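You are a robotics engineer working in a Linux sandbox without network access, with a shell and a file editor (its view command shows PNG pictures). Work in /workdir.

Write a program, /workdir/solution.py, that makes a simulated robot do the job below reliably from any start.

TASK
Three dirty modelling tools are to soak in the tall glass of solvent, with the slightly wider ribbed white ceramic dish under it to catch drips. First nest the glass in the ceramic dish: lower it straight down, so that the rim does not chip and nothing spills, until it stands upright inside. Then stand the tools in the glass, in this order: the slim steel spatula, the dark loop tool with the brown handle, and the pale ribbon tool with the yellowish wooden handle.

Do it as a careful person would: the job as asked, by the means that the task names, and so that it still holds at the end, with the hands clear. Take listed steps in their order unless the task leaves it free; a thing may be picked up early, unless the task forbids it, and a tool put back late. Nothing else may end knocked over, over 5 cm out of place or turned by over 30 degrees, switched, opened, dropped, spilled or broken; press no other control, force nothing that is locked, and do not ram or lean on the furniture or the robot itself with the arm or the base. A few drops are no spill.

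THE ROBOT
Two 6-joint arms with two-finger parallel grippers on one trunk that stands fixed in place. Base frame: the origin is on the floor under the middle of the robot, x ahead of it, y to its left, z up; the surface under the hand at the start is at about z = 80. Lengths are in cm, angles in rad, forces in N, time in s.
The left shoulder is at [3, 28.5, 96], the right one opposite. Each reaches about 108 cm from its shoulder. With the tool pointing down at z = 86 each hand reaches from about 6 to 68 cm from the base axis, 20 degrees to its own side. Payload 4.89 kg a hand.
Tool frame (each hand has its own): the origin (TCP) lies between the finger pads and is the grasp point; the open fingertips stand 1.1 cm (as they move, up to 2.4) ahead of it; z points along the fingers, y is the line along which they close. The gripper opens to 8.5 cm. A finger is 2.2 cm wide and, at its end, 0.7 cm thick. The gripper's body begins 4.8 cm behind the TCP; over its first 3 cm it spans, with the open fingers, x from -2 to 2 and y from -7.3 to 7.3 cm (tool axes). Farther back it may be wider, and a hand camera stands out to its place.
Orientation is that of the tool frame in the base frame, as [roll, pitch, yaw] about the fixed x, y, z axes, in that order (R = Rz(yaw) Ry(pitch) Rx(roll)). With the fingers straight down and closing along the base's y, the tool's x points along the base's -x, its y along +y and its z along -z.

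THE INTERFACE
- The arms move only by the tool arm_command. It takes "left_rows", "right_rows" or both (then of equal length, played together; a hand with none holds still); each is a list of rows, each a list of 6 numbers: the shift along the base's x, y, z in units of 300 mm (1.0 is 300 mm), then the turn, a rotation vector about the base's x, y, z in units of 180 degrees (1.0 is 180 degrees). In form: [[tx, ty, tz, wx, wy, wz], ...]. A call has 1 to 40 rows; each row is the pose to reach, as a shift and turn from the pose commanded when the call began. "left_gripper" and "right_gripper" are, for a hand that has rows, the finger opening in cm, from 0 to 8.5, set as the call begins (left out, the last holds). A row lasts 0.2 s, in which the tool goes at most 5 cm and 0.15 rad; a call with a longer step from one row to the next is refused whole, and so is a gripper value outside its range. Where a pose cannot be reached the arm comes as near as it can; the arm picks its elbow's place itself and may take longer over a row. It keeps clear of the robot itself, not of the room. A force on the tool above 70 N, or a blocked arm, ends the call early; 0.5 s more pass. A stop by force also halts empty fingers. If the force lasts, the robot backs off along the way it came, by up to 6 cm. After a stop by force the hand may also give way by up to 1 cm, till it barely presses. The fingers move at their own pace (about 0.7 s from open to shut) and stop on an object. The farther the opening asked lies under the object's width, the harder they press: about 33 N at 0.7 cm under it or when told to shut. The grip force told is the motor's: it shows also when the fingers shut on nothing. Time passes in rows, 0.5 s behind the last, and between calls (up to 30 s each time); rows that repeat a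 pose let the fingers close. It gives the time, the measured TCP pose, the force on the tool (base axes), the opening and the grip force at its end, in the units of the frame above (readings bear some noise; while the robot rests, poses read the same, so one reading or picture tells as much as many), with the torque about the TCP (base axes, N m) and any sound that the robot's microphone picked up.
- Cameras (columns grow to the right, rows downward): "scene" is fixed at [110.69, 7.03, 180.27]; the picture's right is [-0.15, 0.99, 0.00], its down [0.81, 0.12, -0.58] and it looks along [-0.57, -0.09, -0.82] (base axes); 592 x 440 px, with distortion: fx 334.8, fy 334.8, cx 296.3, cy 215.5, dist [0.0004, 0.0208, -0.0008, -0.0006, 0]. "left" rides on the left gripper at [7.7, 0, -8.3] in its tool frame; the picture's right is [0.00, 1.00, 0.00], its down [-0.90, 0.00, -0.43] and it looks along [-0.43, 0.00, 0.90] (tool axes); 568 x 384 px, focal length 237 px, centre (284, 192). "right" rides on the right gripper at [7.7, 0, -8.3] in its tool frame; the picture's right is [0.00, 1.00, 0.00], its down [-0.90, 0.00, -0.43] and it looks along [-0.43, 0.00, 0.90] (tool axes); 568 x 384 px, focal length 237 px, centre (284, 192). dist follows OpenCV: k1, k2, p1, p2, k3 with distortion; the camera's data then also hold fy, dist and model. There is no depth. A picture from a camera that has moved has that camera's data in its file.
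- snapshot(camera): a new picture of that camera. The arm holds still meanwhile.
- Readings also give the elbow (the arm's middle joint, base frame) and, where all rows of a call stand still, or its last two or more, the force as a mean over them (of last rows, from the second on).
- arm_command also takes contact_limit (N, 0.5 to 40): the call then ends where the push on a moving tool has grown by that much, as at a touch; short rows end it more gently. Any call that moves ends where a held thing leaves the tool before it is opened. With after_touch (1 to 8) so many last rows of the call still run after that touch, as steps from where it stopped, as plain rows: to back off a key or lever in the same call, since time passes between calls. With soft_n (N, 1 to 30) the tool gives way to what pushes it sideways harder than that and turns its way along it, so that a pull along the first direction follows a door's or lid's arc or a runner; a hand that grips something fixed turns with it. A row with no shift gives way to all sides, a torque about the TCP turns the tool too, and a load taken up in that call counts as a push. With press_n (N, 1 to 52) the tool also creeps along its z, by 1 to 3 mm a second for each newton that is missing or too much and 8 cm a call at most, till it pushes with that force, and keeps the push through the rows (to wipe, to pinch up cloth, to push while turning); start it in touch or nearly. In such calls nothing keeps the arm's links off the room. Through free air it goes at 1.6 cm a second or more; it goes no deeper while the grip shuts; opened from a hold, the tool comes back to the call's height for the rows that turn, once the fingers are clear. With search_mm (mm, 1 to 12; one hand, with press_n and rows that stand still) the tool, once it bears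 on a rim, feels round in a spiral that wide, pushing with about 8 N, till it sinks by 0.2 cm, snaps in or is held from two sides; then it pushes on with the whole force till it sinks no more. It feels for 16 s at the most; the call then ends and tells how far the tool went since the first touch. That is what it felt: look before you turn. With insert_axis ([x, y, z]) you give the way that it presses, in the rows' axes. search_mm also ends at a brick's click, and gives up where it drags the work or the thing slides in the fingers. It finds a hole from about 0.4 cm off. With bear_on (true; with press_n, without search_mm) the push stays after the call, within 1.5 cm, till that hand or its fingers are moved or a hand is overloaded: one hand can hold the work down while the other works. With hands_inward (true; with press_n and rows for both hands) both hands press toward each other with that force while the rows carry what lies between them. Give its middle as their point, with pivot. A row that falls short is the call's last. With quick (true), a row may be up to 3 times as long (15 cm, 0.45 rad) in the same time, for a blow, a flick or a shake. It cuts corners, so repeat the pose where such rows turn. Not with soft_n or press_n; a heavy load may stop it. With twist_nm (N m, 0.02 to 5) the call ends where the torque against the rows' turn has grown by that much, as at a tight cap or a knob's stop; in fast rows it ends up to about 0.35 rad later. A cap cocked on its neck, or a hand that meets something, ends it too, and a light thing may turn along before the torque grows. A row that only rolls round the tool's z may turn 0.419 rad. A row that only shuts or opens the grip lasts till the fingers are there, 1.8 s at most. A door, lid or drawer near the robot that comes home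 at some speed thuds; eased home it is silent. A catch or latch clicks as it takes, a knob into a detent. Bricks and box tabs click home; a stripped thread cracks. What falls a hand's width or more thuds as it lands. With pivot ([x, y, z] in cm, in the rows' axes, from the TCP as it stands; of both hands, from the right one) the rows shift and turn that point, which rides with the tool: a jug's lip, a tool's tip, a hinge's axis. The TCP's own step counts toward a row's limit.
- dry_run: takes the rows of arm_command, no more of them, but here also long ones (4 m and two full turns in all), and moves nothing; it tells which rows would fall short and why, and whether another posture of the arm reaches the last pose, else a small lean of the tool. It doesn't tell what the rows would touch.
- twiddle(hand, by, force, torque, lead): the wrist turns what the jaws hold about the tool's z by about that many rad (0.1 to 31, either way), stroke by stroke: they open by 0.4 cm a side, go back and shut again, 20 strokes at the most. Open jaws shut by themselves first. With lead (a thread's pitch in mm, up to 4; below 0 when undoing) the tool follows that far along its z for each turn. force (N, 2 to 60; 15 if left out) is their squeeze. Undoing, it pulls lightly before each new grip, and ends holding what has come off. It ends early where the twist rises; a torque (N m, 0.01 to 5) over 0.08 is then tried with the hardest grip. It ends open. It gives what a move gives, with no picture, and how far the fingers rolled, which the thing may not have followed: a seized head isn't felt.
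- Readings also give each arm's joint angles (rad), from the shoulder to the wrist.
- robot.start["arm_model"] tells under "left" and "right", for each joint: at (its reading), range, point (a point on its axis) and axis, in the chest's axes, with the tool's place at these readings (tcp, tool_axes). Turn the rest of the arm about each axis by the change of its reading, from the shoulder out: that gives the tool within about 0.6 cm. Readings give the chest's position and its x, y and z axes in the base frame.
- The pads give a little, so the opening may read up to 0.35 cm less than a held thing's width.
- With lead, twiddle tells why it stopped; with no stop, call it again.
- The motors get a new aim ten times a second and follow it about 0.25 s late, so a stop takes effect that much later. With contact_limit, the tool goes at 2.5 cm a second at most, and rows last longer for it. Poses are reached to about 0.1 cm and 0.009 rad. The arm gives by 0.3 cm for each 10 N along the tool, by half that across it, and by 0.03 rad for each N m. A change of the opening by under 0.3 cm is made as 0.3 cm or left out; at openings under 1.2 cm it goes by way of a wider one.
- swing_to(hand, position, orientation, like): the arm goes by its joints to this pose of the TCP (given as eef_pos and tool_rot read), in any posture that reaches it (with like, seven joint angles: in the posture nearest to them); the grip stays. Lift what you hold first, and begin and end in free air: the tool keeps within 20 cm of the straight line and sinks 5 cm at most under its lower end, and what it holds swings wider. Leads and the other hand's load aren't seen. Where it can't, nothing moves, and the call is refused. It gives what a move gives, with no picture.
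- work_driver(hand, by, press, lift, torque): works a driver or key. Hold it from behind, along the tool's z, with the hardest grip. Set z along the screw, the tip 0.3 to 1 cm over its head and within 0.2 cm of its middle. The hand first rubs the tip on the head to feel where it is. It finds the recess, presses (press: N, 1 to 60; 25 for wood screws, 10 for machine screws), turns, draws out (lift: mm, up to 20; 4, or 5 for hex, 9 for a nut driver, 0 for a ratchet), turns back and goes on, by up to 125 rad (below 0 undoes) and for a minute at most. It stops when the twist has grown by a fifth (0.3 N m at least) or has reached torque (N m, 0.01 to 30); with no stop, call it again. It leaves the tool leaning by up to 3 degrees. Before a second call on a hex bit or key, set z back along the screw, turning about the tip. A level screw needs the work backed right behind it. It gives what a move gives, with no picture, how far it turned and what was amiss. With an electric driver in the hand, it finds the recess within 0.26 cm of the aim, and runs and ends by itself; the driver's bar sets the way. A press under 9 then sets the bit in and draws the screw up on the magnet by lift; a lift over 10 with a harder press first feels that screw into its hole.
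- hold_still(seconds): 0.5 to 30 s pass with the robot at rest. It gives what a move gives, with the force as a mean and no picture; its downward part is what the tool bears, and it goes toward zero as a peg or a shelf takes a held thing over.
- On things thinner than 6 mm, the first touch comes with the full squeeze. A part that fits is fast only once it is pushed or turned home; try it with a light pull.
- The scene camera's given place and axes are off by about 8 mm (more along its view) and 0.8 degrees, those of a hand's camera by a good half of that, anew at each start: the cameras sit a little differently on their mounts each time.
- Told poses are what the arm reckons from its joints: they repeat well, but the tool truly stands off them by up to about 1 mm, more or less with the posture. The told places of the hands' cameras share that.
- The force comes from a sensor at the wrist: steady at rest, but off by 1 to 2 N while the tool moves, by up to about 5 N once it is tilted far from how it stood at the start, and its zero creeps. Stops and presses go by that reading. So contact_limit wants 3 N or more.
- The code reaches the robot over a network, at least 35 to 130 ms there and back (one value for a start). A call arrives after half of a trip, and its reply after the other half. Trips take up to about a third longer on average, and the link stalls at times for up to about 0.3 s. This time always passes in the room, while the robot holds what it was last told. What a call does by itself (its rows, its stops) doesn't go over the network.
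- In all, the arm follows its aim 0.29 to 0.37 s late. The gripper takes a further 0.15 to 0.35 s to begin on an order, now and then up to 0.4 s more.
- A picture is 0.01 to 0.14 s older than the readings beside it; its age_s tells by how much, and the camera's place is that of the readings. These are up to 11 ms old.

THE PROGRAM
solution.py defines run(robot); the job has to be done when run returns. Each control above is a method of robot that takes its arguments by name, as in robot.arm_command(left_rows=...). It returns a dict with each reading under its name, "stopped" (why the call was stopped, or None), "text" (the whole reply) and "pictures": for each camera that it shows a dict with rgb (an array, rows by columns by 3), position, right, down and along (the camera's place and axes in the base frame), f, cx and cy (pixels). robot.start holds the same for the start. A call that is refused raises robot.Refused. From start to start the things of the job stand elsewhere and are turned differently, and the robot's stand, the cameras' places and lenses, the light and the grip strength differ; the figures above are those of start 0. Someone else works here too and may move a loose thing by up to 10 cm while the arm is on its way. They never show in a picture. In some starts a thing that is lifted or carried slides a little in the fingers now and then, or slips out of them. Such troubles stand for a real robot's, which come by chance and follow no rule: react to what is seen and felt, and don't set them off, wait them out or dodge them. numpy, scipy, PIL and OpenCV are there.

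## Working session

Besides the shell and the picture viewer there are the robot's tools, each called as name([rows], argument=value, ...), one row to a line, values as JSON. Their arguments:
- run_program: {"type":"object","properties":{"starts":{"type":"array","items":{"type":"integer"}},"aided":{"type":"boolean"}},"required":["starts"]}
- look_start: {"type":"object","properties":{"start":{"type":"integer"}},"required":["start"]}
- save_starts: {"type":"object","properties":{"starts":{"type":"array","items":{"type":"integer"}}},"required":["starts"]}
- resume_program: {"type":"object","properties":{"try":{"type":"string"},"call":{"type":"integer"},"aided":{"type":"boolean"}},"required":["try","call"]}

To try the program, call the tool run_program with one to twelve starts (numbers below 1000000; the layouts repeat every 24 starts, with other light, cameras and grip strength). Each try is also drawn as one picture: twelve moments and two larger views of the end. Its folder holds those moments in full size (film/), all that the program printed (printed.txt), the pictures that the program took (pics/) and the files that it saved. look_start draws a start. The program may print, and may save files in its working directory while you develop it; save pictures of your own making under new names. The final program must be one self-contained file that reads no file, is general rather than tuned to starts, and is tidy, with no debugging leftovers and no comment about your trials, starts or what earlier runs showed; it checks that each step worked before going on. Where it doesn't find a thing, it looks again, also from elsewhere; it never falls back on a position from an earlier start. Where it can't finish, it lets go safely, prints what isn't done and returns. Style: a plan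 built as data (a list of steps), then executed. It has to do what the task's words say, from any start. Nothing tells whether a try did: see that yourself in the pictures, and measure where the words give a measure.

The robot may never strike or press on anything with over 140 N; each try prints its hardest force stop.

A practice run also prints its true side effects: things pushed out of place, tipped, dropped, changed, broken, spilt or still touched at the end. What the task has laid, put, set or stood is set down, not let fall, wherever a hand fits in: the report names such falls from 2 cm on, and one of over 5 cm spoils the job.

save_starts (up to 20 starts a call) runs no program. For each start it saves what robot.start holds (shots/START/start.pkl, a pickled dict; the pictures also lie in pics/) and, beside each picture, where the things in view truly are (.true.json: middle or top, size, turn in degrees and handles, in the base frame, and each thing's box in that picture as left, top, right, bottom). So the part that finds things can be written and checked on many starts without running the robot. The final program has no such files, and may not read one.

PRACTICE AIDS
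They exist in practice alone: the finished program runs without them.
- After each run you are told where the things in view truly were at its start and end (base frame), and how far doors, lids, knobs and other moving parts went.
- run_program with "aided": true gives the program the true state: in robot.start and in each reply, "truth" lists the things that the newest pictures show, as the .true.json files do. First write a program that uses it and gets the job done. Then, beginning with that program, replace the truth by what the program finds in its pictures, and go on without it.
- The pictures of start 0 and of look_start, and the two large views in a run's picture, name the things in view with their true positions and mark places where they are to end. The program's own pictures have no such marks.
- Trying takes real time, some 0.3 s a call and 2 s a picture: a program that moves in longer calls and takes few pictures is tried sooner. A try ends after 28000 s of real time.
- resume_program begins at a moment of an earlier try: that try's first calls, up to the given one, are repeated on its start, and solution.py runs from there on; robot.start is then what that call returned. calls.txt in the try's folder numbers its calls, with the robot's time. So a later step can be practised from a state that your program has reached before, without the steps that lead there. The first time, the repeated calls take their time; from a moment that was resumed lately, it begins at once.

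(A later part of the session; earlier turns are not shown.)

```bash
cd /workdir && cat src/h_job.py
```

```text
# ---------------------------------------------------------------- the job

# Passes of a hand over the bench: from, to, pictures, the camera's side (degrees), the fingers' slant in x and y.
SURVEY = {
    "right": (((66, -10, 125), (54, -10, 125), 3, 50, (0.9, 0.5)),
              ((82, -22, 125), (58, -22, 125), 4, 70, (0.6, 1.0)),
              ((66, -42, 119), (56, -42, 119), 2, 125, (0.25, -0.1)),
              ((40, -28, 118), (32, -42, 118), 2, 180, (0, 0)),
              ((33, -20, 118), (40, -6, 118), 2, 180, (0, 0))),
    "left": (((32, 40, 118), (40, 28, 118), 2, 180, (0, 0)),
             ((33, 18, 118), (40, 6, 118), 2, 180, (0, 0)),
             ((58, 4, 124), (58, 22, 124), 3, -50, (0.9, -0.3)),
             ((70, 24, 122), (84, 24, 122), 3, -60, (0.55, -0.6)),
             ((88, 32, 125), (66, 32, 125), 4, -75, (0.4, -1.0)),
             ((66, 44, 119), (52, 44, 119), 3, 235, (0.25, 0.1)))}
PARKING = {"left": (38.0, 50.0, 120.0), "right": (38.0, -50.0, 120.0)}
WORK_AREA = (20.0, -50.0), (116.0, 60.0)
GLASS_WIDTHS, GLASS_SQUEEZE = (5.7, 6.7), 5.2
PINCHES = 6


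def ring(centre, radius):
    return centre + radius * SPOKES[::12]


def slanting(side, elevation):
    """A dislike for view directions that are not from this side and height, and for those that cast a shadow."""
    wish = unit(side * [1, 1, 0]) * np.cos(elevation) + UP * np.sin(elevation)
    return lambda directions: (2.5 * np.linalg.norm(directions - wish, axis=1) + 4 * np.abs(directions[:, 2] - wish[2])
                               + 25 * np.maximum(directions[:, 2] - 0.9, 0))


def afresh(dislike, target, earlier):
    """A dislike for view directions that also shuns those of earlier pictures."""
    taken = [unit(picture.position - target) for picture in earlier]
    return lambda directions: dislike(directions) + sum(
        8 * np.maximum(0.6 - np.linalg.norm(directions - direction, axis=1), 0) for direction in taken)


class Job:
    """The steps of the job, and what they learn along the way."""

    def __init__(self, robot):
        self.robot, self.body = robot, Body(robot)
        self.room = Room(self.body)
        self.cameras = {hand: Camera() for hand in HANDS}
        self.parked = {hand: arm.solve(PARKING[hand], leaning(np.pi))[0][0] for hand, arm in self.body.arms.items()}
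        self.surveyed = []        # the survey's pictures
        self.cloud = None         # the surface points that they show
        self.last_seen = {}       # tool: its rod where it lay when last seen, or where it left the hand
        self.laid_out = set()     # the tools that have been put down on the way
        self.missed = []          # hand poses at which a grasp came to nothing

    # ---- moving and looking

    def check(self, stopped):
        if stopped:
            raise Failed(stopped)

    def holds(self, hand, widths):
        return widths[0] < self.body.opening(hand) < widths[1]

    def go(self, hand, goal, load=None, low=False):
        """Take a hand to a posture by a clear way; a load (a rod in the hand's frame) may be kept low."""
        on_hand = hand_balls(self.body.opening(hand), 2.0)
        if self.room.bench is None:
            path = self.body.arms[hand].poses(joint_line([self.body.joints(hand), goal]))
        elif load is None:
            path = self.room.route(hand, goal, on_hand)
        else:
            on_hand = np.vstack([on_hand, padded(load.balls(), 2.2)])
            path = self.room.route(hand, goal, on_hand, load.middle if low else None)
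        self.check(self.body.follow(hand, path, 4.0 if load is None else 2.5))

    def go_to_pose(self, hand, pose, load=None, low=False):
        q, reached = self.body.arms[hand].solve(*pose)
        if not reached[0]:
            raise Failed(f"the {hand} arm cannot reach {np.round(pose[0])}")
        self.go(hand, q[0], load, low)

    def park(self, hand):
        if travel(self.body.joints(hand), self.parked[hand]) > 2:
            self.go(hand, self.parked[hand])
        if self.body.opening(hand) < FULL_OPEN - 0.5:
            self.body.grip(hand, FULL_OPEN)

    def look(self, hand):
        balls = [np.column_stack([centres[0], radii]) for centres, radii in (
            self.body.arms[h].balls(self.body.joints(h), hand_balls(self.body.opening(h))) for h in HANDS)]
        return Picture(self.cameras[hand], self.robot.snapshot(camera=hand)["pictures"][hand], np.vstack(balls))

    def best_view(self, hand, points, distances, dislike, other_postures):
        """The cost and posture of the best view of the points; dislike rates the directions toward the camera."""
        views = [(np.inf, None)]
        for distance in distances:
            q, directions = self.room.viewpoints(hand, points, distance, other_postures)
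            costs = dislike(directions) + strain(q) / 3 + travel(q, self.body.joints(hand)) / 120 + distance / 8
            views += zip(costs + self.room.crowding(hand, q, other_postures), q)
        return min(views, key=lambda view: view[0])

    def watch(self, hand, points, distances, dislike, other_postures=None):
        """Bring a hand's camera to where it sees the points while the other arm goes through these postures."""
        postures = np.vstack([self.body.joints(other(hand)), *([] if other_postures is None else other_postures)])
        _, posture = self.best_view(hand, points, distances, dislike, postures)
        if posture is None:
            raise Failed(f"the {hand} camera finds no clear view")
        self.go(hand, posture)

    def photograph(self, points, distances, dislike, earlier=()):
        """A picture of the points, by whichever hand suits, from another side than the earlier ones."""
        dislike = afresh(dislike, np.mean(points, axis=0), earlier)
        views = {hand: self.best_view(hand, points, distances, dislike, self.parked[other(hand)]) for hand in HANDS}
        hand = min(HANDS, key=lambda h: views[h][0])
        if views[hand][1] is None:
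            raise Failed(f"no camera can get a view of {np.round(np.mean(points, axis=0))}")
        self.park(other(hand))
        if self.body.opening(hand) < FULL_OPEN - 0.5:
            self.park(hand)
        self.go(hand, views[hand][1])
        return self.look(hand)

    def look_round(self, points, distances, sides, elevation=1.0):
        """Pictures of the points from each of these sides, as far as they can be had."""
        pictures = []
        for side in sides:
            with contextlib.suppress(Failed):
                pictures.append(self.photograph(points, distances, slanting(side, elevation), pictures))
        return pictures

    def against_table(self, rim):
        """A dislike for directions that do not show a rim at a slant with the bare table behind it."""
        def dislike(directions):
            behind = ring(rim, 4.5) - (directions * (rim[2] - TABLE_Z) / directions[:, 2:])[:, None]
            bare = self.room.bench.covers(behind) & (self.room.bench.height(behind) < TABLE_Z + 0.3)
            return 5 * np.abs(directions[:, 2] - 0.85) + 4 * (1 - bare.mean(axis=1))
        return dislike

    # ---- surveying

    def survey_pictures(self):
        pictures, shift = [], self.room.random.uniform(-1.5, 1.5, 3) * [1, 1, 0]
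        self.park("left")
        for hand, passes in SURVEY.items():
            for first, last, count, side, slant in passes:
                for p in np.linspace(first, last, count) + shift:
                    self.go_to_pose(hand, (p, aimed([*slant, -1], heading(np.radians(side)))))
                    pictures.append(self.look(hand))
            self.park(hand)
        return pictures

    def survey(self):
        """Calibrate the cameras, find the glass and the dish, and map the bench."""
        pictures = self.survey_pictures()
        calibrate(pictures, list(self.cameras.values()))
        balance_colours(pictures, list(self.cameras.values()))
        for vessel in GLASS, DISH:
            rim = find_rim(pictures, vessel, TABLE_Z + vessel.height)
            if rim is None:
                raise Failed(f"the {vessel.name} is nowhere to be seen")
            self.room.rims[vessel] = rim
        self.surveyed, self.cloud = pictures, surface_points(pictures)
        self.map_bench()

    def map_bench(self):
        """Map the bench without the glass and the dish, whose places are kept apart."""
        for rim in self.room.rims.values():
            self.cloud = self.cloud[np.linalg.norm(self.cloud[:, :2] - rim[:2], axis=1) > DISH.radius + 2.5]
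        self.room.bench = Bench(self.cloud)

    # ---- the glass and the dish

    def sight(self, vessel, pictures, reach=13.0):
        """Take the vessel's place from these pictures, if they show it near where it was."""
        known = self.room.rims[vessel]
        rim = find_rim(pictures, vessel, known[2], known, (reach, reach))
        if rim is not None:
            self.room.rims[vessel] = rim
            return True
        rim, score = fit_rim(pictures, vessel, known)
        return score > 0.7 * RIM_SEEN and np.linalg.norm(rim - known) < 0.4

    def locate(self, vessel):
        """Look for a vessel from one side after another, in ever wider bounds."""
        pictures = []
        for reach in 13.0, 13.0, 20.0, 35.0, 50.0:
            known = self.room.rims[vessel]
            pictures.append(self.photograph(ring(known, 5), (22 + reach / 2,), self.against_table(known), pictures))
            if self.sight(vessel, pictures, reach):
                return
        raise Failed(f"the {vessel.name} is nowhere to be seen")

    def confirm(self, vessel, watcher, tolerance):
        """Make sure by the watching hand's camera that the vessel still stands about where it did."""
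        known, pictures = self.room.rims[vessel], [self.look(watcher)]
        while not self.sight(vessel, pictures):
            if len(pictures) == 3:
                raise Failed(f"the {vessel.name} is not where it was")
            self.watch(watcher, ring(known, 5), (28, 36), afresh(self.against_table(known), known, pictures))
            pictures.append(self.look(watcher))
        if np.linalg.norm(self.room.rims[vessel] - known) > tolerance:
            raise Failed(f"the {vessel.name} has been moved")
        return pictures

    def nest_glass(self):
        self.locate(DISH)
        self.locate(GLASS)
        self.room.settle_glass(self.room.rims[GLASS])
        self.map_bench()
        if not self.room.nested:
            self.move_glass(*self.plan_glass())
        self.check_nested(self.look_into_glass())

    def plan_glass(self):
        """The best way for the glass that the other hand can watch, with that hand's postures at pick and dish."""
        glass, dish = self.room.rims[GLASS], self.room.rims[DISH]
        for plan in glass_plans(self.room, self.parked, self.missed):
            watcher, lifted = other(plan.hand), plan.rim(plan.beside(glass, dish, OVER_DISH)[0])
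            at_glass, at_dish = (self.body.arms[plan.hand].solve(*map(np.array, zip(*poses)))[0]
                                 for poses in plan.way(glass, dish))
            _, dish_view = self.best_view(watcher, np.vstack([ring(dish, 5), ring(lifted, 3.5)]), (28, 34, 42),
                                          self.against_table(lifted), np.vstack([at_glass, at_dish]))
            if dish_view is not None:
                _, glass_view = self.best_view(watcher, ring(glass, 5), (26, 32, 40), self.against_table(glass),
                                               joint_line([self.parked[plan.hand], *at_glass[:2]], 0.3))
                if glass_view is not None:
                    return plan, glass_view, dish_view
        raise Failed("found no way to carry the glass to the dish")

    def move_glass(self, plan, glass_view, dish_view):
        self.missed.append(plan.at(self.room.rims[GLASS], plan.pick))
        self.park(plan.hand)
        self.go(other(plan.hand), glass_view)
        self.take_glass(plan)
        try:
            self.go(other(plan.hand), dish_view)
            self.carry_glass(plan)
        except Failed:
            self.set_down_glass(plan, centred=False)
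            raise
        self.set_down_glass(plan, centred=True)

    def take_glass(self, plan):
        """Slide the open hand round the glass, looking again at each stage, and grip it."""
        hand, watcher, rims = plan.hand, other(plan.hand), self.room.rims
        start = plan.clear_of(rims[GLASS], plan.pick)
        self.go_to_pose(hand, start)
        try:
            for share, tolerance in (0.7, 1.5), (0.0, 0.8):
                self.confirm(GLASS, watcher, tolerance)
                p, R = plan.at(rims[GLASS], plan.pick)
                if self.body.feel(hand, p + share * (plan.clear_of(p, R)[0] - p), R, step=0.45):
                    raise Failed("the hand met something on its way round the glass")
            self.confirm(GLASS, watcher, 0.8)
            self.body.grip(hand, GLASS_SQUEEZE)
            if not self.holds(hand, GLASS_WIDTHS):
                raise Failed("the fingers did not close on the glass")
        except Failed:
            self.body.grip(hand, FULL_OPEN)
            self.body.move(hand, *start, step=1.5)
            raise

    def carry_glass(self, plan):
        """Bring the held glass low over the table to the dish, then over its rim until it hangs over the middle."""
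        hand, watcher, rims = plan.hand, other(plan.hand), self.room.rims
        self.confirm(DISH, watcher, 2.0)
        way = [plan.at(rims[GLASS], plan.pick, CARRY_HEIGHT), plan.beside(rims[GLASS], rims[DISH], CARRY_HEIGHT)]
        self.check(self.body.follow(hand, through([self.body.pose(hand), *way]), 1.2))
        self.raise_glass(plan)
        dish = rims[DISH]
        self.check(self.body.move(hand, *plan.at(dish, plan.place, OVER_DISH), step=1.0))
        pictures = [self.look(watcher)]
        self.glass_slide(plan, pictures)
        if self.sight(DISH, pictures) and np.linalg.norm(rims[DISH] - dish) > 0.7:
            raise Failed("the dish has been moved")

    def raise_glass(self, plan):
        """Raise the glass beside the dish until its foot is seen to be well over the rim, even if it slides."""
        rims = self.room.rims
        for _ in range(4):
            self.check(self.body.move(plan.hand, *plan.beside(rims[GLASS], rims[DISH], OVER_DISH), step=1.0))
            slid = self.glass_slide(plan, self.confirm(DISH, other(plan.hand), 1.0))
            if plan.height > HIGHEST_HOLD:
                break
            if slid < 0.5:
                return
        raise Failed("the glass keeps sliding in the fingers")

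    def glass_slide(self, plan, pictures):
        """How far the held glass has slid down in the fingers; the plan is set right by that."""
        if not self.holds(plan.hand, GLASS_WIDTHS):
            raise Failed("the glass has slipped out of the hand")
        pictures, rim = [*pictures, self.look(plan.hand)], plan.rim(self.body.pose(plan.hand)[0])
        score, slid = max((fit_rim(pictures, GLASS, rim - UP * slid)[1], slid)
< truncated lines 296-299 >
...   plan.height += slid
        return slid

    def lower_glass(self, plan):
        """Lower the held glass straight down until it touches. An early touch may mean that it has slid."""
        hand = plan.hand
        for _ in range(2):
            if self.holds(hand, GLASS_WIDTHS):
                self.body.feel(hand, *plan.at(*self.body.pose(hand), -0.5), step=0.2)
            if plan.foot(self.body.pose(hand)[0]) < DISH.floor + 0.6:
                return
            with contextlib.suppress(Failed):
                self.glass_slide(plan, [self.look(other(hand))])

    def set_down_glass(self, plan, centred):
        """Set the glass down, in the dish or else beside it; let go and draw the hand back."""
        hand, rims = plan.hand, self.room.rims
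        if centred or plan.foot(self.body.pose(hand)[0]) < DISH.height:
            self.lower_glass(plan)
        here = self.body.pose(hand)
        if self.holds(hand, GLASS_WIDTHS) and plan.foot(here[0]) > DISH.height - 0.5:
            way = [here, plan.at(*here, OVER_DISH), plan.beside(rims[GLASS], rims[DISH], OVER_DISH)]
            self.body.follow(hand, through(way), 1.0)
            self.lower_glass(plan)
        self.body.grip(hand, FULL_OPEN)
        p, R = self.body.pose(hand)
        self.room.settle_glass(p)
        self.body.move(hand, *plan.clear_of(p, R, plan.foot(p)), step=1.0)

    def look_into_glass(self):
        rim = self.room.rims[GLASS]
        sides = np.roll(SPOKES, self.room.random.integers(len(SPOKES)), axis=0)[::10]
        pictures = self.look_round(np.vstack([ring(rim, 3.5), rim - UP * 12]), (24, 30), sides, 0.75)
        if len(pictures) < 2 or not (self.sight(GLASS, pictures) and self.sight(DISH, pictures)):
            raise Failed("the glass and the dish are not to be seen where they were")
        return pictures

    def check_nested(self, pictures):
        rims = self.room.rims
        rim, _ = fit_rim(pictures, GLASS, rims[GLASS], True)
        if np.linalg.norm((rim - rims[DISH])[:2]) > 1.4 or abs(rim[2] - TABLE_Z - DISH.floor - GLASS.height) > 0.7:
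            raise Failed("the glass does not stand upright in the dish")

    # ---- finding a tool

    def examine(self, guess):
        """Look closely at a likely place from three sides, and fit the tool to what is there or near by."""
        tool = guess.tool
        points = guess.at(np.array([0, 0.5, 1]) * tool.length) + UP * 0.5
        pictures = self.look_round(points, (21, 26, 32), (guess.left, -guess.axis, -guess.left))
        if len(pictures) < 2:
            return replace(guess, score=0.0)
        rods = [guess, *distinct(spotted(pictures, self.room.bench, tool, guess.middle, 13.0), 3)]
        return max((refined(pictures, rod) for rod in rods), key=self.merit)

    def merit(self, rod):
        """How sure a match is; 1 is sure enough. It counts for more where the survey showed nothing like it."""
        nearest = sorted(self.surveyed, key=lambda picture: np.linalg.norm(picture.position - rod.middle))
        showing = [picture for picture in nearest if picture.sample(picture.free, rod.at(np.arange(12)))[1].all()
                   and self.room.bench.in_sight(picture.position, rod.middle[None] + UP).all()][:4]
        before = fit_rod(showing, rod, rod.left, 4.0, (0, 0.1, 0, 0, 0)).score if showing else rod.score
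        return (rod.score + 0.8 * max(0.0, 0.7 * rod.score - before)) / rod.tool.sure

    def guesses(self, tool):
        """Likely places of a tool: where it was last and round there, then by the survey, then by a new one."""
        def overview(pictures, count):
            view = top_view(pictures, bench, *WORK_AREA)
            return [laid_on(bench, rod) for rod in lying_candidates(*view, tool, count, True)]

        bench = self.room.bench
        if tool not in self.last_seen:
            self.last_seen[tool] = overview(self.surveyed, 1)[0]
        last = laid_on(bench, self.last_seen[tool])
        yield last
        pictures = self.look_round(ring(last.middle + UP * 3, 4), (34, 42), SPOKES[::16])
        rods = distinct(spotted(pictures, bench, tool, last.middle, 24.0), 8)
        yield from sorted(rods, key=self.merit, reverse=True)[:3]
        yield from overview(self.surveyed, 3)
        yield from sorted(overview(self.survey_pictures(), 12), key=self.merit, reverse=True)[:4]

    def find_tool(self, tool):
        for guess in self.guesses(tool):
            rod = self.examine(guess)
            merit = self.merit(rod)
            if merit > 0.75 and (merit < 1 or np.linalg.norm(rod.middle - guess.middle) > 4):
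                rod = self.examine(rod)
            if self.merit(rod) >= 1:
                self.last_seen[tool] = rod
                return rod
        raise Failed(f"the {tool.name} is nowhere to be seen")

    # ---- standing a tool in the glass

    def stand_tool(self, tool):
        if self.left_at_glass(tool) and self.stands(tool):
            return
        rod = self.find_tool(tool)
        if self.just_missed(rod) and (push := plan_push(self.room, rod, self.parked)):
            self.push_out(push)
            rod = self.find_tool(tool)
        self.bring(plan_grasp(self.room, rod, self.parked, self.missed))
        if not self.stands(tool):
            raise Failed(f"the {tool.name} is not to be seen in the glass")

    def left_at_glass(self, tool):
        return tool in self.last_seen and np.linalg.norm((self.last_seen[tool].middle - self.room.rims[GLASS])[:2]) < 8

    def just_missed(self, rod):
        return any(np.linalg.norm(p - rod.middle) < rod.tool.length / 2 + 2 for p, _ in self.missed[-1:])

    def stands(self, tool):
        """Whether the tool is seen in the nested glass along with the earlier ones; their places are kept."""
        pictures = self.look_into_glass()
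        self.check_nested(pictures)
        rim = self.room.rims[GLASS]
        rods = standing_in(pictures, rim, [*self.room.standing, tool])
        if any(rod.score < rod.tool.standing_sure * (1 if rod.tool is tool else 0.7) for rod in rods.values()):
            return False
        self.room.standing = {tool: replace(rod, butt=rod.butt - rim) for tool, rod in rods.items()}
        return True

    def bring(self, grasp):
        """Take a tool from where it lies into the glass; if that cannot be done, lay it on the table."""
        hand, tool = grasp.hand, grasp.rod.tool
        self.park(other(hand))
        grasp = self.pick_up(grasp)
        held = grasp.held(*self.body.pose(hand))
        try:
            self.check(self.body.follow(hand, through(grasp.lift(*self.body.pose(hand))), 1.0))
            if grasp.makeshift or not (self.holds(hand, tool.firm) or tool in self.laid_out):
                raise Failed(f"the {tool.name} has to be laid out for a better grip")
            self.carry_tool(hand, held)
            self.insert(hand, held)
        except Failed:
            self.last_seen[tool] = held.carried(*self.body.pose(hand))
            if self.holds(hand, tool.widths):
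                self.lay_down(hand, held)
            raise

    def pick_up(self, grasp):
        """Pinch a lying tool, afresh if that may make the grip firmer; give the grasp that holds it."""
        hand, tool, seen = grasp.hand, grasp.rod.tool, grasp.rod.score
        self.go_to_pose(hand, grasp.approach[0])
        self.body.grip(hand, grasp.opening)
        try:
            grasp, swings = self.aim(grasp, seen), (0,)
            for pinches_left in reversed(range(PINCHES)):
                grasp = self.touch_down(grasp, seen, swings)
                self.body.grip(hand, 0.0)
                if not self.holds(hand, tool.widths):
                    raise Failed(f"the fingers did not close on the {tool.name}")
                again = grasp.again(self.room, self.parked)
                if self.holds(hand, tool.firm) or not (again and pinches_left):
                    return grasp
                self.body.grip(hand, again.opening)
                self.check(self.body.move(hand, self.body.pose(hand)[0] + UP * 1.8, step=1.0))
                grasp, swings = again, np.linspace(0.3, -1, 5) * grasp.twist
        except Failed:
            self.missed.append(grasp.pose)
            self.body.grip(hand, grasp.opening)
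            self.body.follow(hand, through([self.body.pose(hand), *grasp.approach[1::-1]]), 1.5)
            raise

    def push_out(self, push):
        """Push a tool slantwise by its end with shut fingers, so that it swings out into the open."""
        hand, seen = push.hand, push.rod.score
        self.park(other(hand))
        self.go_to_pose(hand, push.approach[0])
        self.body.grip(hand, 0.0)
        try:
            push = self.touch_down(self.aim(push, seen), seen)
            ahead, away = unit(push.rod.axis * [1, 1, 0]), unit(push.aside * push.rod.left)
            self.body.move(hand, self.body.pose(hand)[0] + UP * 0.15)
            for stroke in 1.6 * ahead, 4.0 * ahead + 2.2 * away:
                self.body.feel(hand, self.body.pose(hand)[0] + stroke, step=0.3)
        finally:
            self.body.follow(hand, through([self.body.pose(hand), *push.approach[1::-1]]), 1.5)

    def touch_down(self, grasp, seen, swings=(0,)):
        """Bring the fingertips down to the ground by the tool; give the grasp as last set right on the way."""
        hand = grasp.hand
        if self.body.feel(hand, *grasp.approach[1], step=0.45):
            raise Failed(f"the hand met something on its way to the {grasp.rod.tool.name}")
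        grasp = self.aim(grasp, seen, swings)
        self.body.feel(hand, *grasp.approach[2], step=0.45)
        self.body.feel(hand, grasp.pose[0] - UP * 1.2, step=0.12)
        return grasp

    def aim(self, grasp, seen, swings=(0,)):
        """The grasp set right by a look from the hand; seen is how well the tool showed when it was found."""
        pictures, side = [self.look(grasp.hand)], grasp.rod.left
        rod = max((fit_rod(pictures, grasp.rod.swung(grasp.grip, swing), side, grasp.grip, (0.15, 0.15, 0, 0.02, 0))
                   for swing in swings), key=lambda rod: rod.score)
        if rod.score < 0.45 * seen and not grasp.makeshift:
            raise Failed(f"the {rod.tool.name} is no longer where it was")
        return replace(grasp, rod=rod) if rod.score > 0.6 * seen else grasp

    def carry_tool(self, hand, held):
        """Bring the tool low to the table by the glass, then raise it over the glass in the other hand's view."""
        watcher, room = other(hand), self.room
        plan = plan_insertion(room, hand, held, self.parked[watcher])
        postures = self.body.arms[hand].solve(plan.p + np.outer([0, plan.hover], UP), [plan.R] * 2)[0]
        if halt := plan_laying(room, hand, held, self.parked, postures[1]):
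            self.go_to_pose(hand, halt, held, low=True)
        rim, side = room.rims[GLASS], plan.R[:, 1]
        backdrop = self.against_table(rim + UP * 8)
        with contextlib.suppress(Failed):
            self.watch(watcher, np.vstack([ring(rim, 3), rim + UP * 14]), (24, 29, 36),
                       lambda directions: backdrop(directions) - 3 * np.abs(directions @ side),
                       np.vstack([postures, joint_line([self.body.joints(hand), postures[1]], 0.4)]))
        self.sight(GLASS, [self.look(watcher)])
        self.hover(hand, held)

    def hover(self, hand, held, blocked=()):
        """Take the held tool to the top of its way into the glass; the other arm makes room if need be."""
        try:
            plan = plan_insertion(self.room, hand, held, None, blocked)
        except Failed:
            self.park(other(hand))
            plan = plan_insertion(self.room, hand, held, None, blocked)
        self.go_to_pose(hand, plan.pose(plan.hover), held)
        return plan

    def insert(self, hand, held):
        """Lower the held tool into the glass until it stands on the floor, and let it go."""
        watcher, tool, blocked = other(hand), held.tool, []
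        for _ in range(4):
            pictures = [self.look(hand), self.look(watcher)]
            if not self.holds(hand, tool.widths):
                raise Failed(f"the {tool.name} has slipped out of the hand")
            held = in_fingers(pictures, held, (PAD_CORNER - held.butt) @ held.axis, *self.body.pose(hand))
            if not self.sight(GLASS, pictures):
                self.confirm(GLASS, watcher, np.inf)
            plan = self.hover(hand, held, blocked)
            lowest = max(plan.least, -1.2)
            if not self.body.feel(hand, *plan.pose(max(lowest, 0) + 1.5), step=0.45):
                self.body.feel(hand, *plan.pose(lowest), step=0.12)
            self.last_seen[tool] = held.carried(*self.body.pose(hand))
            done = not self.holds(hand, tool.widths) or self.body.pose(hand)[0][2] - plan.p[2] < max(lowest + 0.5, 1.7)
            if done:
                self.body.grip(hand, tool.release)
            self.check(self.body.move(hand, *plan.pose(plan.hover), step=1.0))
            if done:
                return
            blocked.append(self.last_seen[tool].tip)
        raise Failed(f"the {tool.name} does not go down into the glass")

    def lay_down(self, hand, held):
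        """Put a held tool down on the bare table, or else on whatever is under it, and let it go."""
        with contextlib.suppress(Failed):
            self.park(other(hand))
            if place := plan_laying(self.room, hand, held, self.parked):
                self.go_to_pose(hand, place, held, low=True)
        if self.holds(hand, held.tool.widths):
            self.body.feel(hand, np.r_[self.body.pose(hand)[0][:2], TABLE_Z], step=0.25)
        self.last_seen[held.tool] = held.carried(*self.body.pose(hand))
        self.laid_out.add(held.tool)
        self.body.grip(hand, TOOL_OPENING)
        self.body.move(hand, self.body.pose(hand)[0] + UP * 6, step=1.5)

    # ---- finishing

    def withdraw(self):
        for hand in HANDS:
            self.park(hand)


PLAN = [
    ("survey the bench", Job.survey, (), 2),
    ("nest the glass in the dish", Job.nest_glass, (), 5),
    ("stand the steel spatula in the glass", Job.stand_tool, (SPATULA,), 9),
    ("stand the dark loop tool in the glass", Job.stand_tool, (LOOP_TOOL,), 9),
    ("stand the pale ribbon tool in the glass", Job.stand_tool, (RIBBON_TOOL,), 9),
    ("take the hands clear", Job.withdraw, (), 2),
]


def achieved(job, aim, step, arguments, attempts):
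    for _ in range(attempts):
        try:
            step(job, *arguments)
            return True
        except Failed as trouble:
            print(f"Trying to {aim}: {trouble}.")
    return False


def run(robot):
    job, undone = Job(robot), []
    for entry in PLAN:
        aim, step, *_ = entry
        if (undone and step is not Job.withdraw) or not achieved(job, *entry):
            undone.append(aim)
    print(f"Not done: {'; '.join(undone)}." if undone else "Done: the glass stands in the dish with the tools in it.")
```

```bash
cd /workdir && cat src/g_plan.py
```

```text
# ---------------------------------------------------------------- planning moves

ROUGH_HAND = np.array([[0, 0, -1, 4.5], [0, 4, -6, 4], [0, -4, -6, 4], [7, 0, -10, 3.5], [0, 0, -12, 5.0]])
LINK_MARGIN = 1.5         # kept between the arm's links and the room
ARM_GAP = 3.5             # kept between the two arms
EASING = 0.25             # the room to be gained for each cm on the way out of a tight place
JOINT_TRAVEL = np.array([50.0, 50.0, 40.0, 20.0, 16.0, 8.0])      # cm that a turn of 1 rad is worth
CAMERA_AIM = aimed([-0.2, 0, 1], np.array([1.0, 0, 0]))           # the middle of the view past the fingers


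def gaps(centres, radii, other_centres, other_radii):
    """The narrowest gap between a set of balls, in each of a batch of poses, and a set that stands still."""
    centres, other_centres = np.float32(centres), np.float32(other_centres)
    squares = -2 * centres @ other_centres.T
    squares += np.sum(centres ** 2, axis=-1)[..., None]
    squares += np.sum(other_centres ** 2, axis=-1)
    distances = np.sqrt(np.abs(squares, out=squares), out=squares)
    distances -= other_radii
    return (distances.min(axis=-1) - radii).min(axis=-1)


def travel(a, b):
    return np.linalg.norm((a - b) * JOINT_TRAVEL, axis=-1)


def strain(q):
    """A cost for a nearly straight wrist or a tightly folded elbow."""
    return 6 * np.maximum(0.65 - np.sin(q[..., 4]), 0) + 6 * np.maximum(q[..., 2] - 2.4, 0)


def through(poses, spacing=0.5):
    """Hand poses along straight ways through these poses."""
    legs = [straight(a, b, spacing) for a, b in zip(poses, poses[1:])]
    return np.vstack([leg[0] for leg in legs]), np.vstack([leg[1] for leg in legs])


class Room:
    """What is known of the things round the robot, and the ways past them."""

    def __init__(self, body):
        self.body = body
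        self.bench = None
        self.rims = {}            # vessel: the centre of its rim
        self.standing = {}        # tool: its rod in the glass, from the centre of the rim
        self.random = np.random.default_rng(0)

    @property
    def nested(self):
        return np.linalg.norm((self.rims[GLASS] - self.rims[DISH])[:2]) < DISH.radius

    def settle_glass(self, spot):
        """Note that the glass stands here, on the table or on the dish's floor."""
        self.rims[GLASS] = np.r_[spot[:2], TABLE_Z + GLASS.height]
        self.rims[GLASS][2] += DISH.floor * self.nested

    def top_of(self, vessel):
        jutting = [rod.butt[2] + 0.3 for rod in self.standing.values() if vessel is GLASS]
        return self.rims[vessel][2] + max([0, *jutting])

    def distance(self, points, ignore=(), wary=False):
        distance = self.bench.distance(points, wary)
        for vessel, rim in self.rims.items():
            if vessel not in ignore:
                out = np.linalg.norm(points[..., :2] - rim[:2], axis=-1) - vessel.radius
                up = points[..., 2] - self.top_of(vessel)
                outside = np.hypot(np.maximum(out, 0), np.maximum(up, 0))
                distance = np.minimum(distance, outside + np.minimum(np.maximum(out, up), 0))
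        return distance

    def rough_balls(self, hand, postures=None):
        """All the room an arm takes up in these postures, or as it stands."""
        postures = self.body.joints(hand) if postures is None else postures
        centres, radii = self.body.arms[hand].balls(postures, ROUGH_HAND)
        return centres.reshape(-1, 3), np.tile(radii, len(centres))

    def slack(self, hand, q, on_hand, ignore=(), other_postures=None, wary=False):
        """The least room to spare in each posture, with the balls on_hand riding along."""
        arm = self.body.arms[hand]
        centres, radii = arm.balls(q, on_hand)
        radii[:-len(on_hand)] += LINK_MARGIN
        slack = (self.distance(centres, ignore, wary) - radii).min(axis=1)
        centres, radii = arm.balls(q, ROUGH_HAND)
        inner, outer = slice(len(arm.links[1]) + len(arm.links[2])), slice(-len(ROUGH_HAND), None)
        spans = np.linalg.norm(centres[:, outer, None] - centres[:, None, inner], axis=-1)
        own = (spans - radii[outer, None] - radii[inner]).min(axis=(1, 2)) - 1.0
        trunk = gaps(centres[:, len(arm.links[1]):], radii[len(arm.links[1]):], TRUNK[:, :3], TRUNK[:, 3])
        apart = gaps(centres, radii, *self.rough_balls(other(hand), other_postures)) - ARM_GAP
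        return np.min([slack, own, trunk, apart], axis=0)

    def crowding(self, hand, q, other_postures):
        """A cost for postures that leave the other arm little room to change its plans."""
        apart = gaps(*self.body.arms[hand].balls(q, ROUGH_HAND), *self.rough_balls(other(hand), other_postures))
        return 0.6 * np.maximum(ARM_GAP + 5 - apart, 0)

    def reach(self, hand, p, R, on_hand, ignore=(), other_postures=None):
        """The postures for a batch of hand poses and their slack, which is -inf out of reach."""
        q, reached = self.body.arms[hand].solve(p, R)
        return q, np.where(reached, self.slack(hand, q, on_hand, ignore, other_postures), -np.inf)

    def way_slack(self, hand, poses, on_hand, ignore=(), other_postures=None):
        """The least slack on the straight ways through these hand poses."""
        q, slack = self.reach(hand, *through(poses, 1.5), on_hand, ignore, other_postures)
        return slack.min() if np.abs(np.diff(q, axis=0)).max() < 0.3 else -np.inf

    def route(self, hand, goal, on_hand, low=None):
        """Dense hand poses along a clear way to the posture goal; it keeps the point low near the ground."""
        arm, start = self.body.arms[hand], self.body.joints(hand)

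        def postures(bends, count):
            share = np.linspace(0, 1, count)[:, None]
            q = start + share * (goal - start) + np.sin(np.pi * share * np.arange(1, 5)) @ bends
            return np.clip(q, np.minimum(arm.low, start), np.maximum(arm.high, start))

        def lack(q, wary):
            """How much room is missing along each way. Near a tight end, no more is asked for than there."""
            slack = self.slack(hand, q.reshape(-1, 6), on_hand, wary=wary).reshape(q.shape[:-1])
            p = arm.poses(q.reshape(-1, 6))[0].reshape(*q.shape[:-1], 3)
            asked = np.minimum(*(slack[..., end] + EASING * np.linalg.norm(p - p[..., end, :], axis=-1) - 0.3
                                 for end in ([0], [-1])))
            return np.maximum(np.minimum(asked, 0) - slack, 0)

        def costs(bends, wary):
            q = postures(bends, 36)
            missing = lack(q, wary)
            cost = travel(q[:, 1:], q[:, :-1]).sum(axis=1) + 30 * missing.sum(axis=1) + 200 * missing.max(axis=1)
            if low is not None:
                p, R = arm.poses(q.reshape(-1, 6))
                points = p + R @ low
                cost += 6 * (points[:, 2] - self.bench.height(points)).reshape(len(q), -1).mean(axis=1)
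            return cost

        direct = postures(np.zeros((4, 6)), 200)
        if low is None and lack(direct, True).max() < 0.3:
            return arm.poses(direct)
        for wary, reserve in (True, 0.0), (True, 0.7), (False, 0.0), (False, 0.6), (False, 1.2):
            mean = np.outer([1, 0, 0.25, 0], reserve * (arm.rest - (start + goal) / 2) * [0, 1, 1, 1, 1, 0])
            spread = np.outer([1.0, 0.5, 0.3, 0.2], [0.15, 0.15, 0.2, 0.25, 0.25, 0.3])
            best = mean
            for _ in range(16):
                bends = np.concatenate([best[None], mean + spread * self.random.standard_normal((70, 4, 6))])
                elite = bends[np.argsort(costs(bends, wary))[:10]]
                best, mean, spread = elite[0], elite.mean(axis=0), 0.6 * spread + 0.4 * elite.std(axis=0)
            way = postures(best, 200)
            if lack(way, False).max() < 0.3 and (not wary or lack(way, True).max() < 1.0):
                return arm.poses(way)
        raise Failed(f"found no clear way for the {hand} arm")

    def viewpoints(self, hand, points, distance, other_postures=None):
        """The postures that have all the points in clear view, and the direction from them to the camera in each."""
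        azimuth, elevation, roll = (np.radians(a).ravel() for a in np.meshgrid(
            np.arange(0, 360, 15), (20, 32, 45, 58, 71, 84), (0, 45, -45, 90, -90, 180)))
        directions = np.column_stack([np.cos(azimuth) * np.cos(elevation), np.sin(azimuth) * np.cos(elevation),
                                      np.sin(elevation)])
        R = aimed(-directions, UP) @ turn(np.outer(roll, UP)) @ CAMERA_AIM.T
        target = np.mean(points, axis=0)
        eyes = target + distance * directions
        q, slack = self.reach(hand, eyes - R @ CAMERA_AT, R, hand_balls(FULL_OPEN, 2.5), (), other_postures)
        right, down, ahead = np.moveaxis((points - eyes[:, None]) @ R @ CAMERA_AXES, -1, 0)
        lower_edge = np.where(np.abs(right) < 0.25 * ahead, 0.5, 0.12)
        framed = np.all((np.abs(right) < 1.1 * ahead) & (down > -0.76 * ahead) & (down < lower_edge * ahead), axis=1)
        sight = target + directions[:, None] * np.linspace(9, distance, 8)[:, None]
        unhidden = gaps(sight, np.zeros(8), *self.rough_balls(other(hand), other_postures)) > 0
        usable = (slack > 0) & framed & unhidden & self.bench.in_sight(eyes[:, None], points).all(axis=1)
        return q[usable], directions[usable]


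# ---------------------------------------------------------------- planning the glass's way into the dish

GLASS_HOLDS = ((70, 7.0), (62, 10.0), (45, 11.8), (0, 11.2))     # the hand's lean, its height over the foot
CARRY_HEIGHT = 1.2
OVER_DISH = DISH.height + 2.9
HIGHEST_HOLD = GLASS.height - 2.2


@dataclass
class GlassPlan:
    """One hand's way of holding the glass: how far over its foot, and its orientation at the pick and at the dish."""
    hand: str
    height: float
    pick: np.ndarray
    place: np.ndarray

    def resembles(self, plan):
        return ((self.hand, self.height) == (plan.hand, plan.height)
                and max(np.linalg.norm(self.pick - plan.pick), np.linalg.norm(self.place - plan.place)) < 0.5)

    def at(self, centre, R, foot=0.0):
        """The hand pose that holds the glass round centre, with its foot so far over the table."""
        return np.r_[centre[:2], TABLE_Z + foot + self.height], R

    def foot(self, p):
        """How far the glass's foot is over the table while the hand holds it at p."""
        return p[2] - TABLE_Z - self.height

    def rim(self, p):
        """The centre of the glass's rim while the hand holds it at p."""
        return p + UP * (GLASS.height - self.height)

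    def clear_of(self, centre, R, foot=0.0):
        """The pose from which the open hand slides round the glass."""
        level = R[:, 2] * [1, 1, 0]
        back = -unit(level) * 7.5 + UP if np.linalg.norm(level) > 0.5 else UP * 8.0
        return self.at(centre, R, foot)[0] + back, R

    def beside(self, glass, dish, foot):
        """The pose that holds the glass next to the dish, on the side that it comes from."""
        touching = GLASS.radius + DISH.radius
        gap = np.clip(np.linalg.norm((glass - dish)[:2]), touching + 0.5, touching + 1.6)
        return self.at(dish[:2] + gap * unit((glass - dish)[:2]), self.place, foot)

    def way(self, glass, dish):
        """The hand's poses at the glass and on the way from there, and those at the dish."""
        return ([self.clear_of(glass, self.pick), self.at(glass, self.pick), self.beside(glass, dish, CARRY_HEIGHT)],
                [self.beside(glass, dish, OVER_DISH), self.at(dish, self.place, OVER_DISH),
                 self.at(dish, self.place, DISH.floor), self.clear_of(dish, self.place, DISH.floor)])


def repeats(pose, missed, near):
    """How many of the hand poses that came to nothing are so near to this one."""
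    return sum(np.linalg.norm(p - pose[0]) + 2 * np.linalg.norm(R - pose[1]) < near for p, R in missed)


def glass_plans(room, parked, missed):
    """Ways to take the glass by its wall and carry it into the dish: the best first, and no two alike."""
    glass, dish = room.rims[GLASS], room.rims[DISH]
    azimuths = np.radians(np.arange(0, 360, 15))
    on_hand = hand_balls(FULL_OPEN, 0.8)
    options = []
    for hand, (rank, (lean, height)) in itertools.product(HANDS, enumerate(GLASS_HOLDS)):
        plans = [GlassPlan(hand, height, R, R) for R in (leaning(a, np.radians(lean)) for a in azimuths)]

        def costs(centre, foot):
            poses = [pose for plan in plans for pose in (plan.at(centre, plan.pick, foot),
                                                         plan.clear_of(centre, plan.pick, foot))]
            q, slack = room.reach(hand, *map(np.array, zip(*poses)), on_hand, [GLASS], parked[other(hand)])
            each = np.where(slack > 0, strain(q) - 0.5 * np.minimum(slack, 2), np.inf)
            return each.reshape(-1, 2).max(axis=1), q[::2]

        (at_glass, q_glass), (at_dish, q_dish) = costs(glass, 0.0), costs(dish, DISH.floor)
        at_glass += travel(q_glass, parked[hand]) / 40
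        at_glass += [2 * repeats(plan.at(glass, plan.pick), missed, 2.5) for plan in plans]
        for i, j in itertools.product(np.flatnonzero(at_glass < np.inf), np.flatnonzero(at_dish < np.inf)):
            swing = np.linalg.norm(rotvec(plans[i].pick.T @ plans[j].pick))
            cost = 5 * rank + 1.5 * swing + at_glass[i] + at_dish[j] + travel(q_glass[i], q_dish[j]) / 40
            options.append((cost, replace(plans[i], place=plans[j].pick)))
    considered = []
    for _, plan in sorted(options, key=lambda option: option[0]):
        if len(considered) < 150 and not any(plan.resembles(earlier) for earlier in considered):
            considered.append(plan)
            way = sum(plan.way(glass, dish), [])
            if room.way_slack(plan.hand, way, on_hand, [GLASS], parked[other(plan.hand)]) > 0:
                yield plan


# ---------------------------------------------------------------- planning a tool's way into the glass

PAD_CORNER = np.array([-PAD_HALF, 0.0, TIP_Z])       # what touches down first when the hand leans
TOOL_OPENING = 2.7
ROLLING_TWIST = 20        # a pinch that is twisted by so many degrees rolls an oval handle onto its edge
LEDGE = 0.5               # ground that is this much higher keeps a finger from reaching a tool
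PUSHES = ((1.3, 66, 0), (1.7, 55, 0), (2.8, 0, 0), (0.7, 0, 180))     # how far behind a tool's end, lean, twist
LOW_CARRY = 4.0
TABLE_EDGE = 21.0
BARE_TABLE = (29.0, -33.0), (52.0, 37.0)


@dataclass(frozen=True)
class Grasp:
    """A pinch on a lying tool, with the hand leaning along it so that the tool points ahead."""
    hand: str
    rod: Rod
    grip: float
    lean: float
    twist: float
    aside: float = 0.0    # how far the hand is to the tool's left

    @property
    def makeshift(self):
        """Whether it only serves to lay the tool where it can be taken properly."""
        tool = self.rod.tool
        return self.grip not in tool.grips or abs(self.twist) > 0.5 or np.degrees(self.lean) < tool.lean - 15

    @property
    def opening(self):
        return TOOL_OPENING + 3 * abs(np.sin(self.twist))

    @property
    def pose(self):
        R = leaning(np.arctan2(self.rod.axis[1], self.rod.axis[0]) + self.twist, self.lean)
        return self.rod.underside(self.grip) + self.aside * self.rod.left - R @ PAD_CORNER, R

    @property
    def approach(self):
        """The poses on the way in: standing off, hovering, just over the grip."""
        p, R = self.pose
        back = -R[:, 2] * [1, 1, 0]
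        return [(p + back * 7.0 + UP * 6.0, R), (p + back * 0.8 + UP * 2.6, R), (p + UP * 1.0, R)]

    @property
    def aligned(self):
        """The tool once the closing fingers have swung it into line with them."""
        return self.rod.swung(self.grip, self.twist)

    def hemmed_in(self, room):
        """Whether that swing would bring the tool up against something."""
        line = self.aligned.balls()[:, :3]
        line[:, 2] = np.maximum(line[:, 2], TABLE_Z + 0.4) + 0.2
        return self.twist != 0 and room.distance(line).min() < 0.2

    def fits(self, room, parked):
        on_hand = padded(gripper_balls(self.opening), 0.3)
        return room.way_slack(self.hand, self.approach, on_hand, (), parked[other(self.hand)]) > 0

    def again(self, room, parked):
        """A further pinch on the same spot that may give a firmer grip, if there is room for one."""
        if self.makeshift or not self.rod.on_table:
            return None
        twist = np.copysign(np.radians(ROLLING_TWIST), self.twist) * self.rod.tool.oval
        options = [replace(self, rod=self.aligned, twist=way * twist) for way in (-1, 1)]
        return next((grasp for grasp in options if grasp.fits(room, parked) and not grasp.hemmed_in(room)), None)

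    def lift(self, p, R):
        """The poses on the way out with the tool, from where the hand has closed."""
        far, near, over = (spot - self.pose[0] for spot, _ in self.approach)
        return [(p + offset, R) for offset in (0, over, near, (near + far) / 2)]

    def held(self, p, R):
        """The rod in the frame of the hand that has closed at this pose, drawn midway between the fingers."""
        held = self.rod.seen_from(p, R)
        axis = unit(held.axis * [1, 0, 1])
        return replace(held, butt=held.at(self.grip) * [1, 0, 1] - self.grip * axis, axis=axis)


def grasp_options(rod, hand, makeshift):
    """Grasps of one kind, each with its cost."""
    tool, best_twist = rod.tool, 0
    if makeshift:
        choices = (np.arange(1.2, tool.handle - 0.5, 1.5), (0, 20, 40, 60),
                   (0, 25, -25, 50, -50, 180, 155, -155, 130, -130))
    elif tool.oval and rod.on_table:
        choices, best_twist = (tool.grips, (60, 53, 45, 40), (0, ROLLING_TWIST, -ROLLING_TWIST)), ROLLING_TWIST
    else:
        choices = tool.grips, (66, 60, 53, 45, 35), (0, 14, -14, 28, -28)
    for grip, lean, twist, end in itertools.product(*choices, (rod, rod.reversed())[:1 + tool.two_ended]):
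        cost = 14 * abs(np.sin(np.radians(abs(twist) - best_twist)))
        if makeshift:
            cost += 12 + abs(grip - tool.handle / 2) / 3
        else:
            cost += 1.5 * tool.grips.index(grip) + abs(lean - tool.lean) / 8
        yield cost, Grasp(hand, end, grip, np.radians(lean), np.radians(twist))


def plan_grasp(room, rod, parked, missed):
    """The best grasp that the room allows, by a hand that can go on to the glass, unlike those that missed."""
    ranked = []
    for hand, makeshift in itertools.product(HANDS, (False, True)):
        costs, grasps = zip(*grasp_options(rod, hand, makeshift))
        if not makeshift:
            try:
                plan_insertion(room, hand, grasps[0].held(*grasps[0].pose), parked[other(hand)])
            except Failed:
                costs = np.add(costs, 12)
        for opening in {grasp.opening for grasp in grasps}:
            alike = [(cost, grasp) for cost, grasp in zip(costs, grasps) if grasp.opening == opening]
            p, R = map(np.array, zip(*(pose for _, grasp in alike for pose in grasp.approach)))
            q, slack = room.reach(hand, p, R, padded(gripper_balls(opening), 0.3), (), parked[other(hand)])
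            pads = room.distance(p[:, None] + finger_balls(opening)[:, :3] @ R.transpose(0, 2, 1)).min(axis=1)
            for (cost, grasp), spare, gap, first in zip(alike, slack.reshape(-1, 3).min(axis=1), pads[2::3], q[::3]):
                cost += 15 * max(0.5 - gap, 0) - 1.5 * min(spare, 1.2) + travel(first, parked[hand]) / 100
                cost += 3 * repeats(grasp.pose, missed, 1.2) + 8 * grasp.hemmed_in(room)
                ranked += [(cost, grasp)] * bool(spare > 0)
    for _, grasp in sorted(ranked, key=lambda option: option[0]):
        if grasp.fits(room, parked):
            return grasp
    raise Failed(f"found no way to grip the {rod.tool.name} where it lies")


def plan_push(room, rod, parked):
    """If a ledge leaves a finger no room beside a tool: where shut fingers start to push it out by its end."""
    for end in (rod, rod.reversed())[:1 + rod.tool.two_ended]:
        spots = end.underside(rod.tool.grips[0] + np.arange(-1, 2))
        left, right = ((room.bench.height(spots + side * 2.5 * end.left) - spots[:, 2]).mean() for side in (1, -1))
        if max(left, right) > LEDGE > min(left, right):
            aside = np.copysign(room.random.uniform(0.35, 0.55), right - left)
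            for (setback, lean, twist), hand in itertools.product(PUSHES, HANDS):
                push = Grasp(hand, end, -setback, np.radians(lean), np.radians(twist), aside)
                if push.fits(room, parked):
                    return push
    return None


def holding(held, directions, wrist_sides):
    """Hand orientations that point a held tool in these directions, with the wrist toward these sides."""
    return aimed(directions, wrist_sides) @ aimed(held.axis, np.array([1.0, 0, -1.0])).T


def plan_laying(room, hand, held, parked, onward=None):
    """The pose, if any, that holds a tool just over the bare table: on the way to a posture, or for either hand."""
    spots = level_grid(*BARE_TABLE, 3.0, TABLE_Z + held.tool.parts[0].radius).reshape(-1, 1, 3)
    spots, axes = (part.reshape(-1, 3) for part in np.broadcast_arrays(spots, SPOKES[::2]))
    line = spots[:, None] + np.linspace(-0.5, 0.5, 7)[:, None] * held.tool.length * axes[:, None]
    around = line[:, :, None] + 4.0 * SPOKES[::6]
    free = ((room.bench.height(around) < TABLE_Z + 0.3) & (around[..., 0] > TABLE_EDGE + 4)).all(axis=(1, 2))
    free &= room.distance(line + UP * 4).min(axis=1) > 3.7
    costs = np.where(free, np.linalg.norm((spots - room.rims[GLASS])[:, :2], axis=1) / 8, np.inf)
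    near = np.argsort(costs)[:700]
    spots, axes, costs, R = spots[near], axes[near], costs[near], holding(held, axes[near], UP)
    p, on_hand = spots - R @ held.middle, padded(gripper_balls(TOOL_OPENING), 0.3)
    q, slack = room.reach(hand, p + UP * LOW_CARRY, R, hand_balls(TOOL_OPENING, 2.5), (), parked[other(hand)])
    costs += strain(q) + travel(q, room.body.joints(hand)) / 40 + np.where(slack > 0, 0, np.inf)
    if onward is not None:
        costs += travel(q, onward) / 25
    else:
        tool = held.tool
        rods = [Rod(tool, spot - axis * tool.length / 2, axis) for spot, axis in zip(spots, axes)]
        for twist in np.radians([-ROLLING_TWIST, ROLLING_TWIST]):
            retakes = [Grasp(hand, rod, tool.grips[0], np.radians(tool.lean), twist) for rod in rods]
            poses = tuple(map(np.array, zip(*(grasp.approach[2] for grasp in retakes))))
            costs += sum(3 * (room.reach(h, *poses, on_hand, (), parked[other(h)])[1] < 0.5) for h in HANDS)
            costs += [5 * grasp.hemmed_in(room) for grasp in retakes]
    for i in np.argsort(costs)[:min(40, np.isfinite(costs).sum())]:
        if room.way_slack(hand, [(p[i] + UP * 6, R[i]), (p[i] + UP, R[i])], on_hand, (), parked[other(hand)]) > 0:
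            return p[i] + UP * LOW_CARRY, R[i]
    return None


@dataclass(frozen=True)
class Insertion:
    """A straight way down into the glass: at p the tool's tip is on its floor, and the hand may sink to p + least."""
    p: np.ndarray
    R: np.ndarray
    least: float
    hover: float

    def pose(self, rise):
        return self.p + UP * rise, self.R


def plan_insertion(room, hand, held, other_postures=None, blocked=()):
    """Where to lower a held tool so that it reaches the floor by the wall, past the tools that stand there."""
    rim = room.rims[GLASS]
    floor = rim[2] - GLASS.height + GLASS.floor
    opening = held.tool.release
    fingers = hand_balls(opening)
    fingers, tool = fingers[fingers[:, 2] > -8], held.balls()
    balls, on_tool = np.vstack([fingers, tool]), np.arange(len(fingers) + len(tool)) >= len(fingers)
    margins = np.r_[np.full(len(fingers), 0.2), np.linspace(0.15, 0.55, len(tool))]
    entering = np.abs(balls[:, 1]) < opening / 2 + 1.5
    standing = [ball + [*rim, 0] for rod in room.standing.values() for ball in rod.balls(30)]
    grip = (PAD_CORNER - held.butt) @ held.axis
    azimuths = np.radians(np.arange(0, 360, 15))
    upright = holding(held, -UP, np.array([heading(a) for a in azimuths]))

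    def judge(x):
        """x: where the grip is over the glass, and how far the tool leans toward x and y."""
        R = turn(np.cross(UP, np.pad(x[..., 2:], ((0, 0), (0, 0), (0, 1)))).reshape(-1, 3)).reshape(*x.shape[:2], 3, 3)
        R = R @ upright[:, None]
        p = np.concatenate([rim[:2] + x[..., :2] - (R @ held.at(grip))[..., :2],
                            floor - (R @ held.tip)[..., 2:]], axis=-1)
        centres = p[..., None, :] + balls[:, :3] @ np.swapaxes(R, -1, -2)
        out = np.linalg.norm(centres[..., :2] - rim[:2], axis=-1)
        from_wall = np.maximum(GLASS_BORE - out, np.where(on_tool, 0, np.maximum(out - GLASS.radius, 0)))
        overlap = (balls[:, 3] + margins) ** 2 - from_wall ** 2
        least = np.where(overlap > 0, rim[2] + np.sqrt(np.abs(overlap)) - centres[..., 2], -1.5).max(axis=-1)
        centres[..., 2] += np.maximum(least, 0)[..., None]
        passing = np.full(least.shape, np.inf)
        for *spot, radius in standing:
            offsets = np.maximum(centres[..., entering, :] - spot, [-np.inf, -np.inf, 0])
            passing = np.minimum(passing, (np.linalg.norm(offsets, axis=-1) - balls[entering, 3]).min(axis=-1) - radius)
        upper = on_tool & (centres[..., 2] < rim[2] + 0.5) & (centres[..., 2] > floor + 7)
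        to_lean = np.where(upper, GLASS_BORE - out - balls[:, 3], 3.0).min(axis=-1)
        lean = np.linalg.norm(x[..., 2:], axis=-1)
        outward = np.sum(unit(x[..., :2] + 1e-6) * x[..., 2:], axis=-1)
        cost = (2.5 * np.maximum(least, 0) + 0.8 * np.maximum(least, -0.8) + 4 * np.maximum(0.7 - passing, 0)
                + 0.8 * to_lean + 6 * np.abs(lean - 0.13) + 6 * (lean - outward))
        for tip in blocked:
            cost += 4 * np.maximum(1.5 - np.linalg.norm(centres[..., -1, :2] - tip[:2], axis=-1), 0)
        return cost, p, R, least

    best = np.zeros((len(azimuths), 1, 4))
    for spread in 0.7 ** np.arange(9):
        x = best + spread * np.array([1.2, 1.2, 0.15, 0.15]) * room.random.standard_normal((len(azimuths), 70, 4))
        x = np.concatenate([best, x], axis=1)
        best = np.take_along_axis(x, judge(x)[0].argmin(axis=1)[:, None, None], axis=1)
    costs, p, R, least = (value[:, 0] for value in judge(best))
    hover = room.top_of(GLASS) + 3.0 - floor
    on_hand = hand_balls(opening, 1.5)
    q, slack = room.reach(hand, p + UP * hover, R, on_hand, list(room.rims), other_postures)
    costs = costs + travel(q, room.body.joints(hand)) / 35
    for i in np.argsort(costs):
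        plan = Insertion(p[i], R[i], least[i], hover)
        way = [plan.pose(hover), plan.pose(max(least[i], 0))]
        if slack[i] > 0 and least[i] < 4.5 and room.way_slack(hand, way, on_hand, list(room.rims), other_postures) > 0:
            return plan
    raise Failed(f"found no way to lower the {held.tool.name} into the glass")
```

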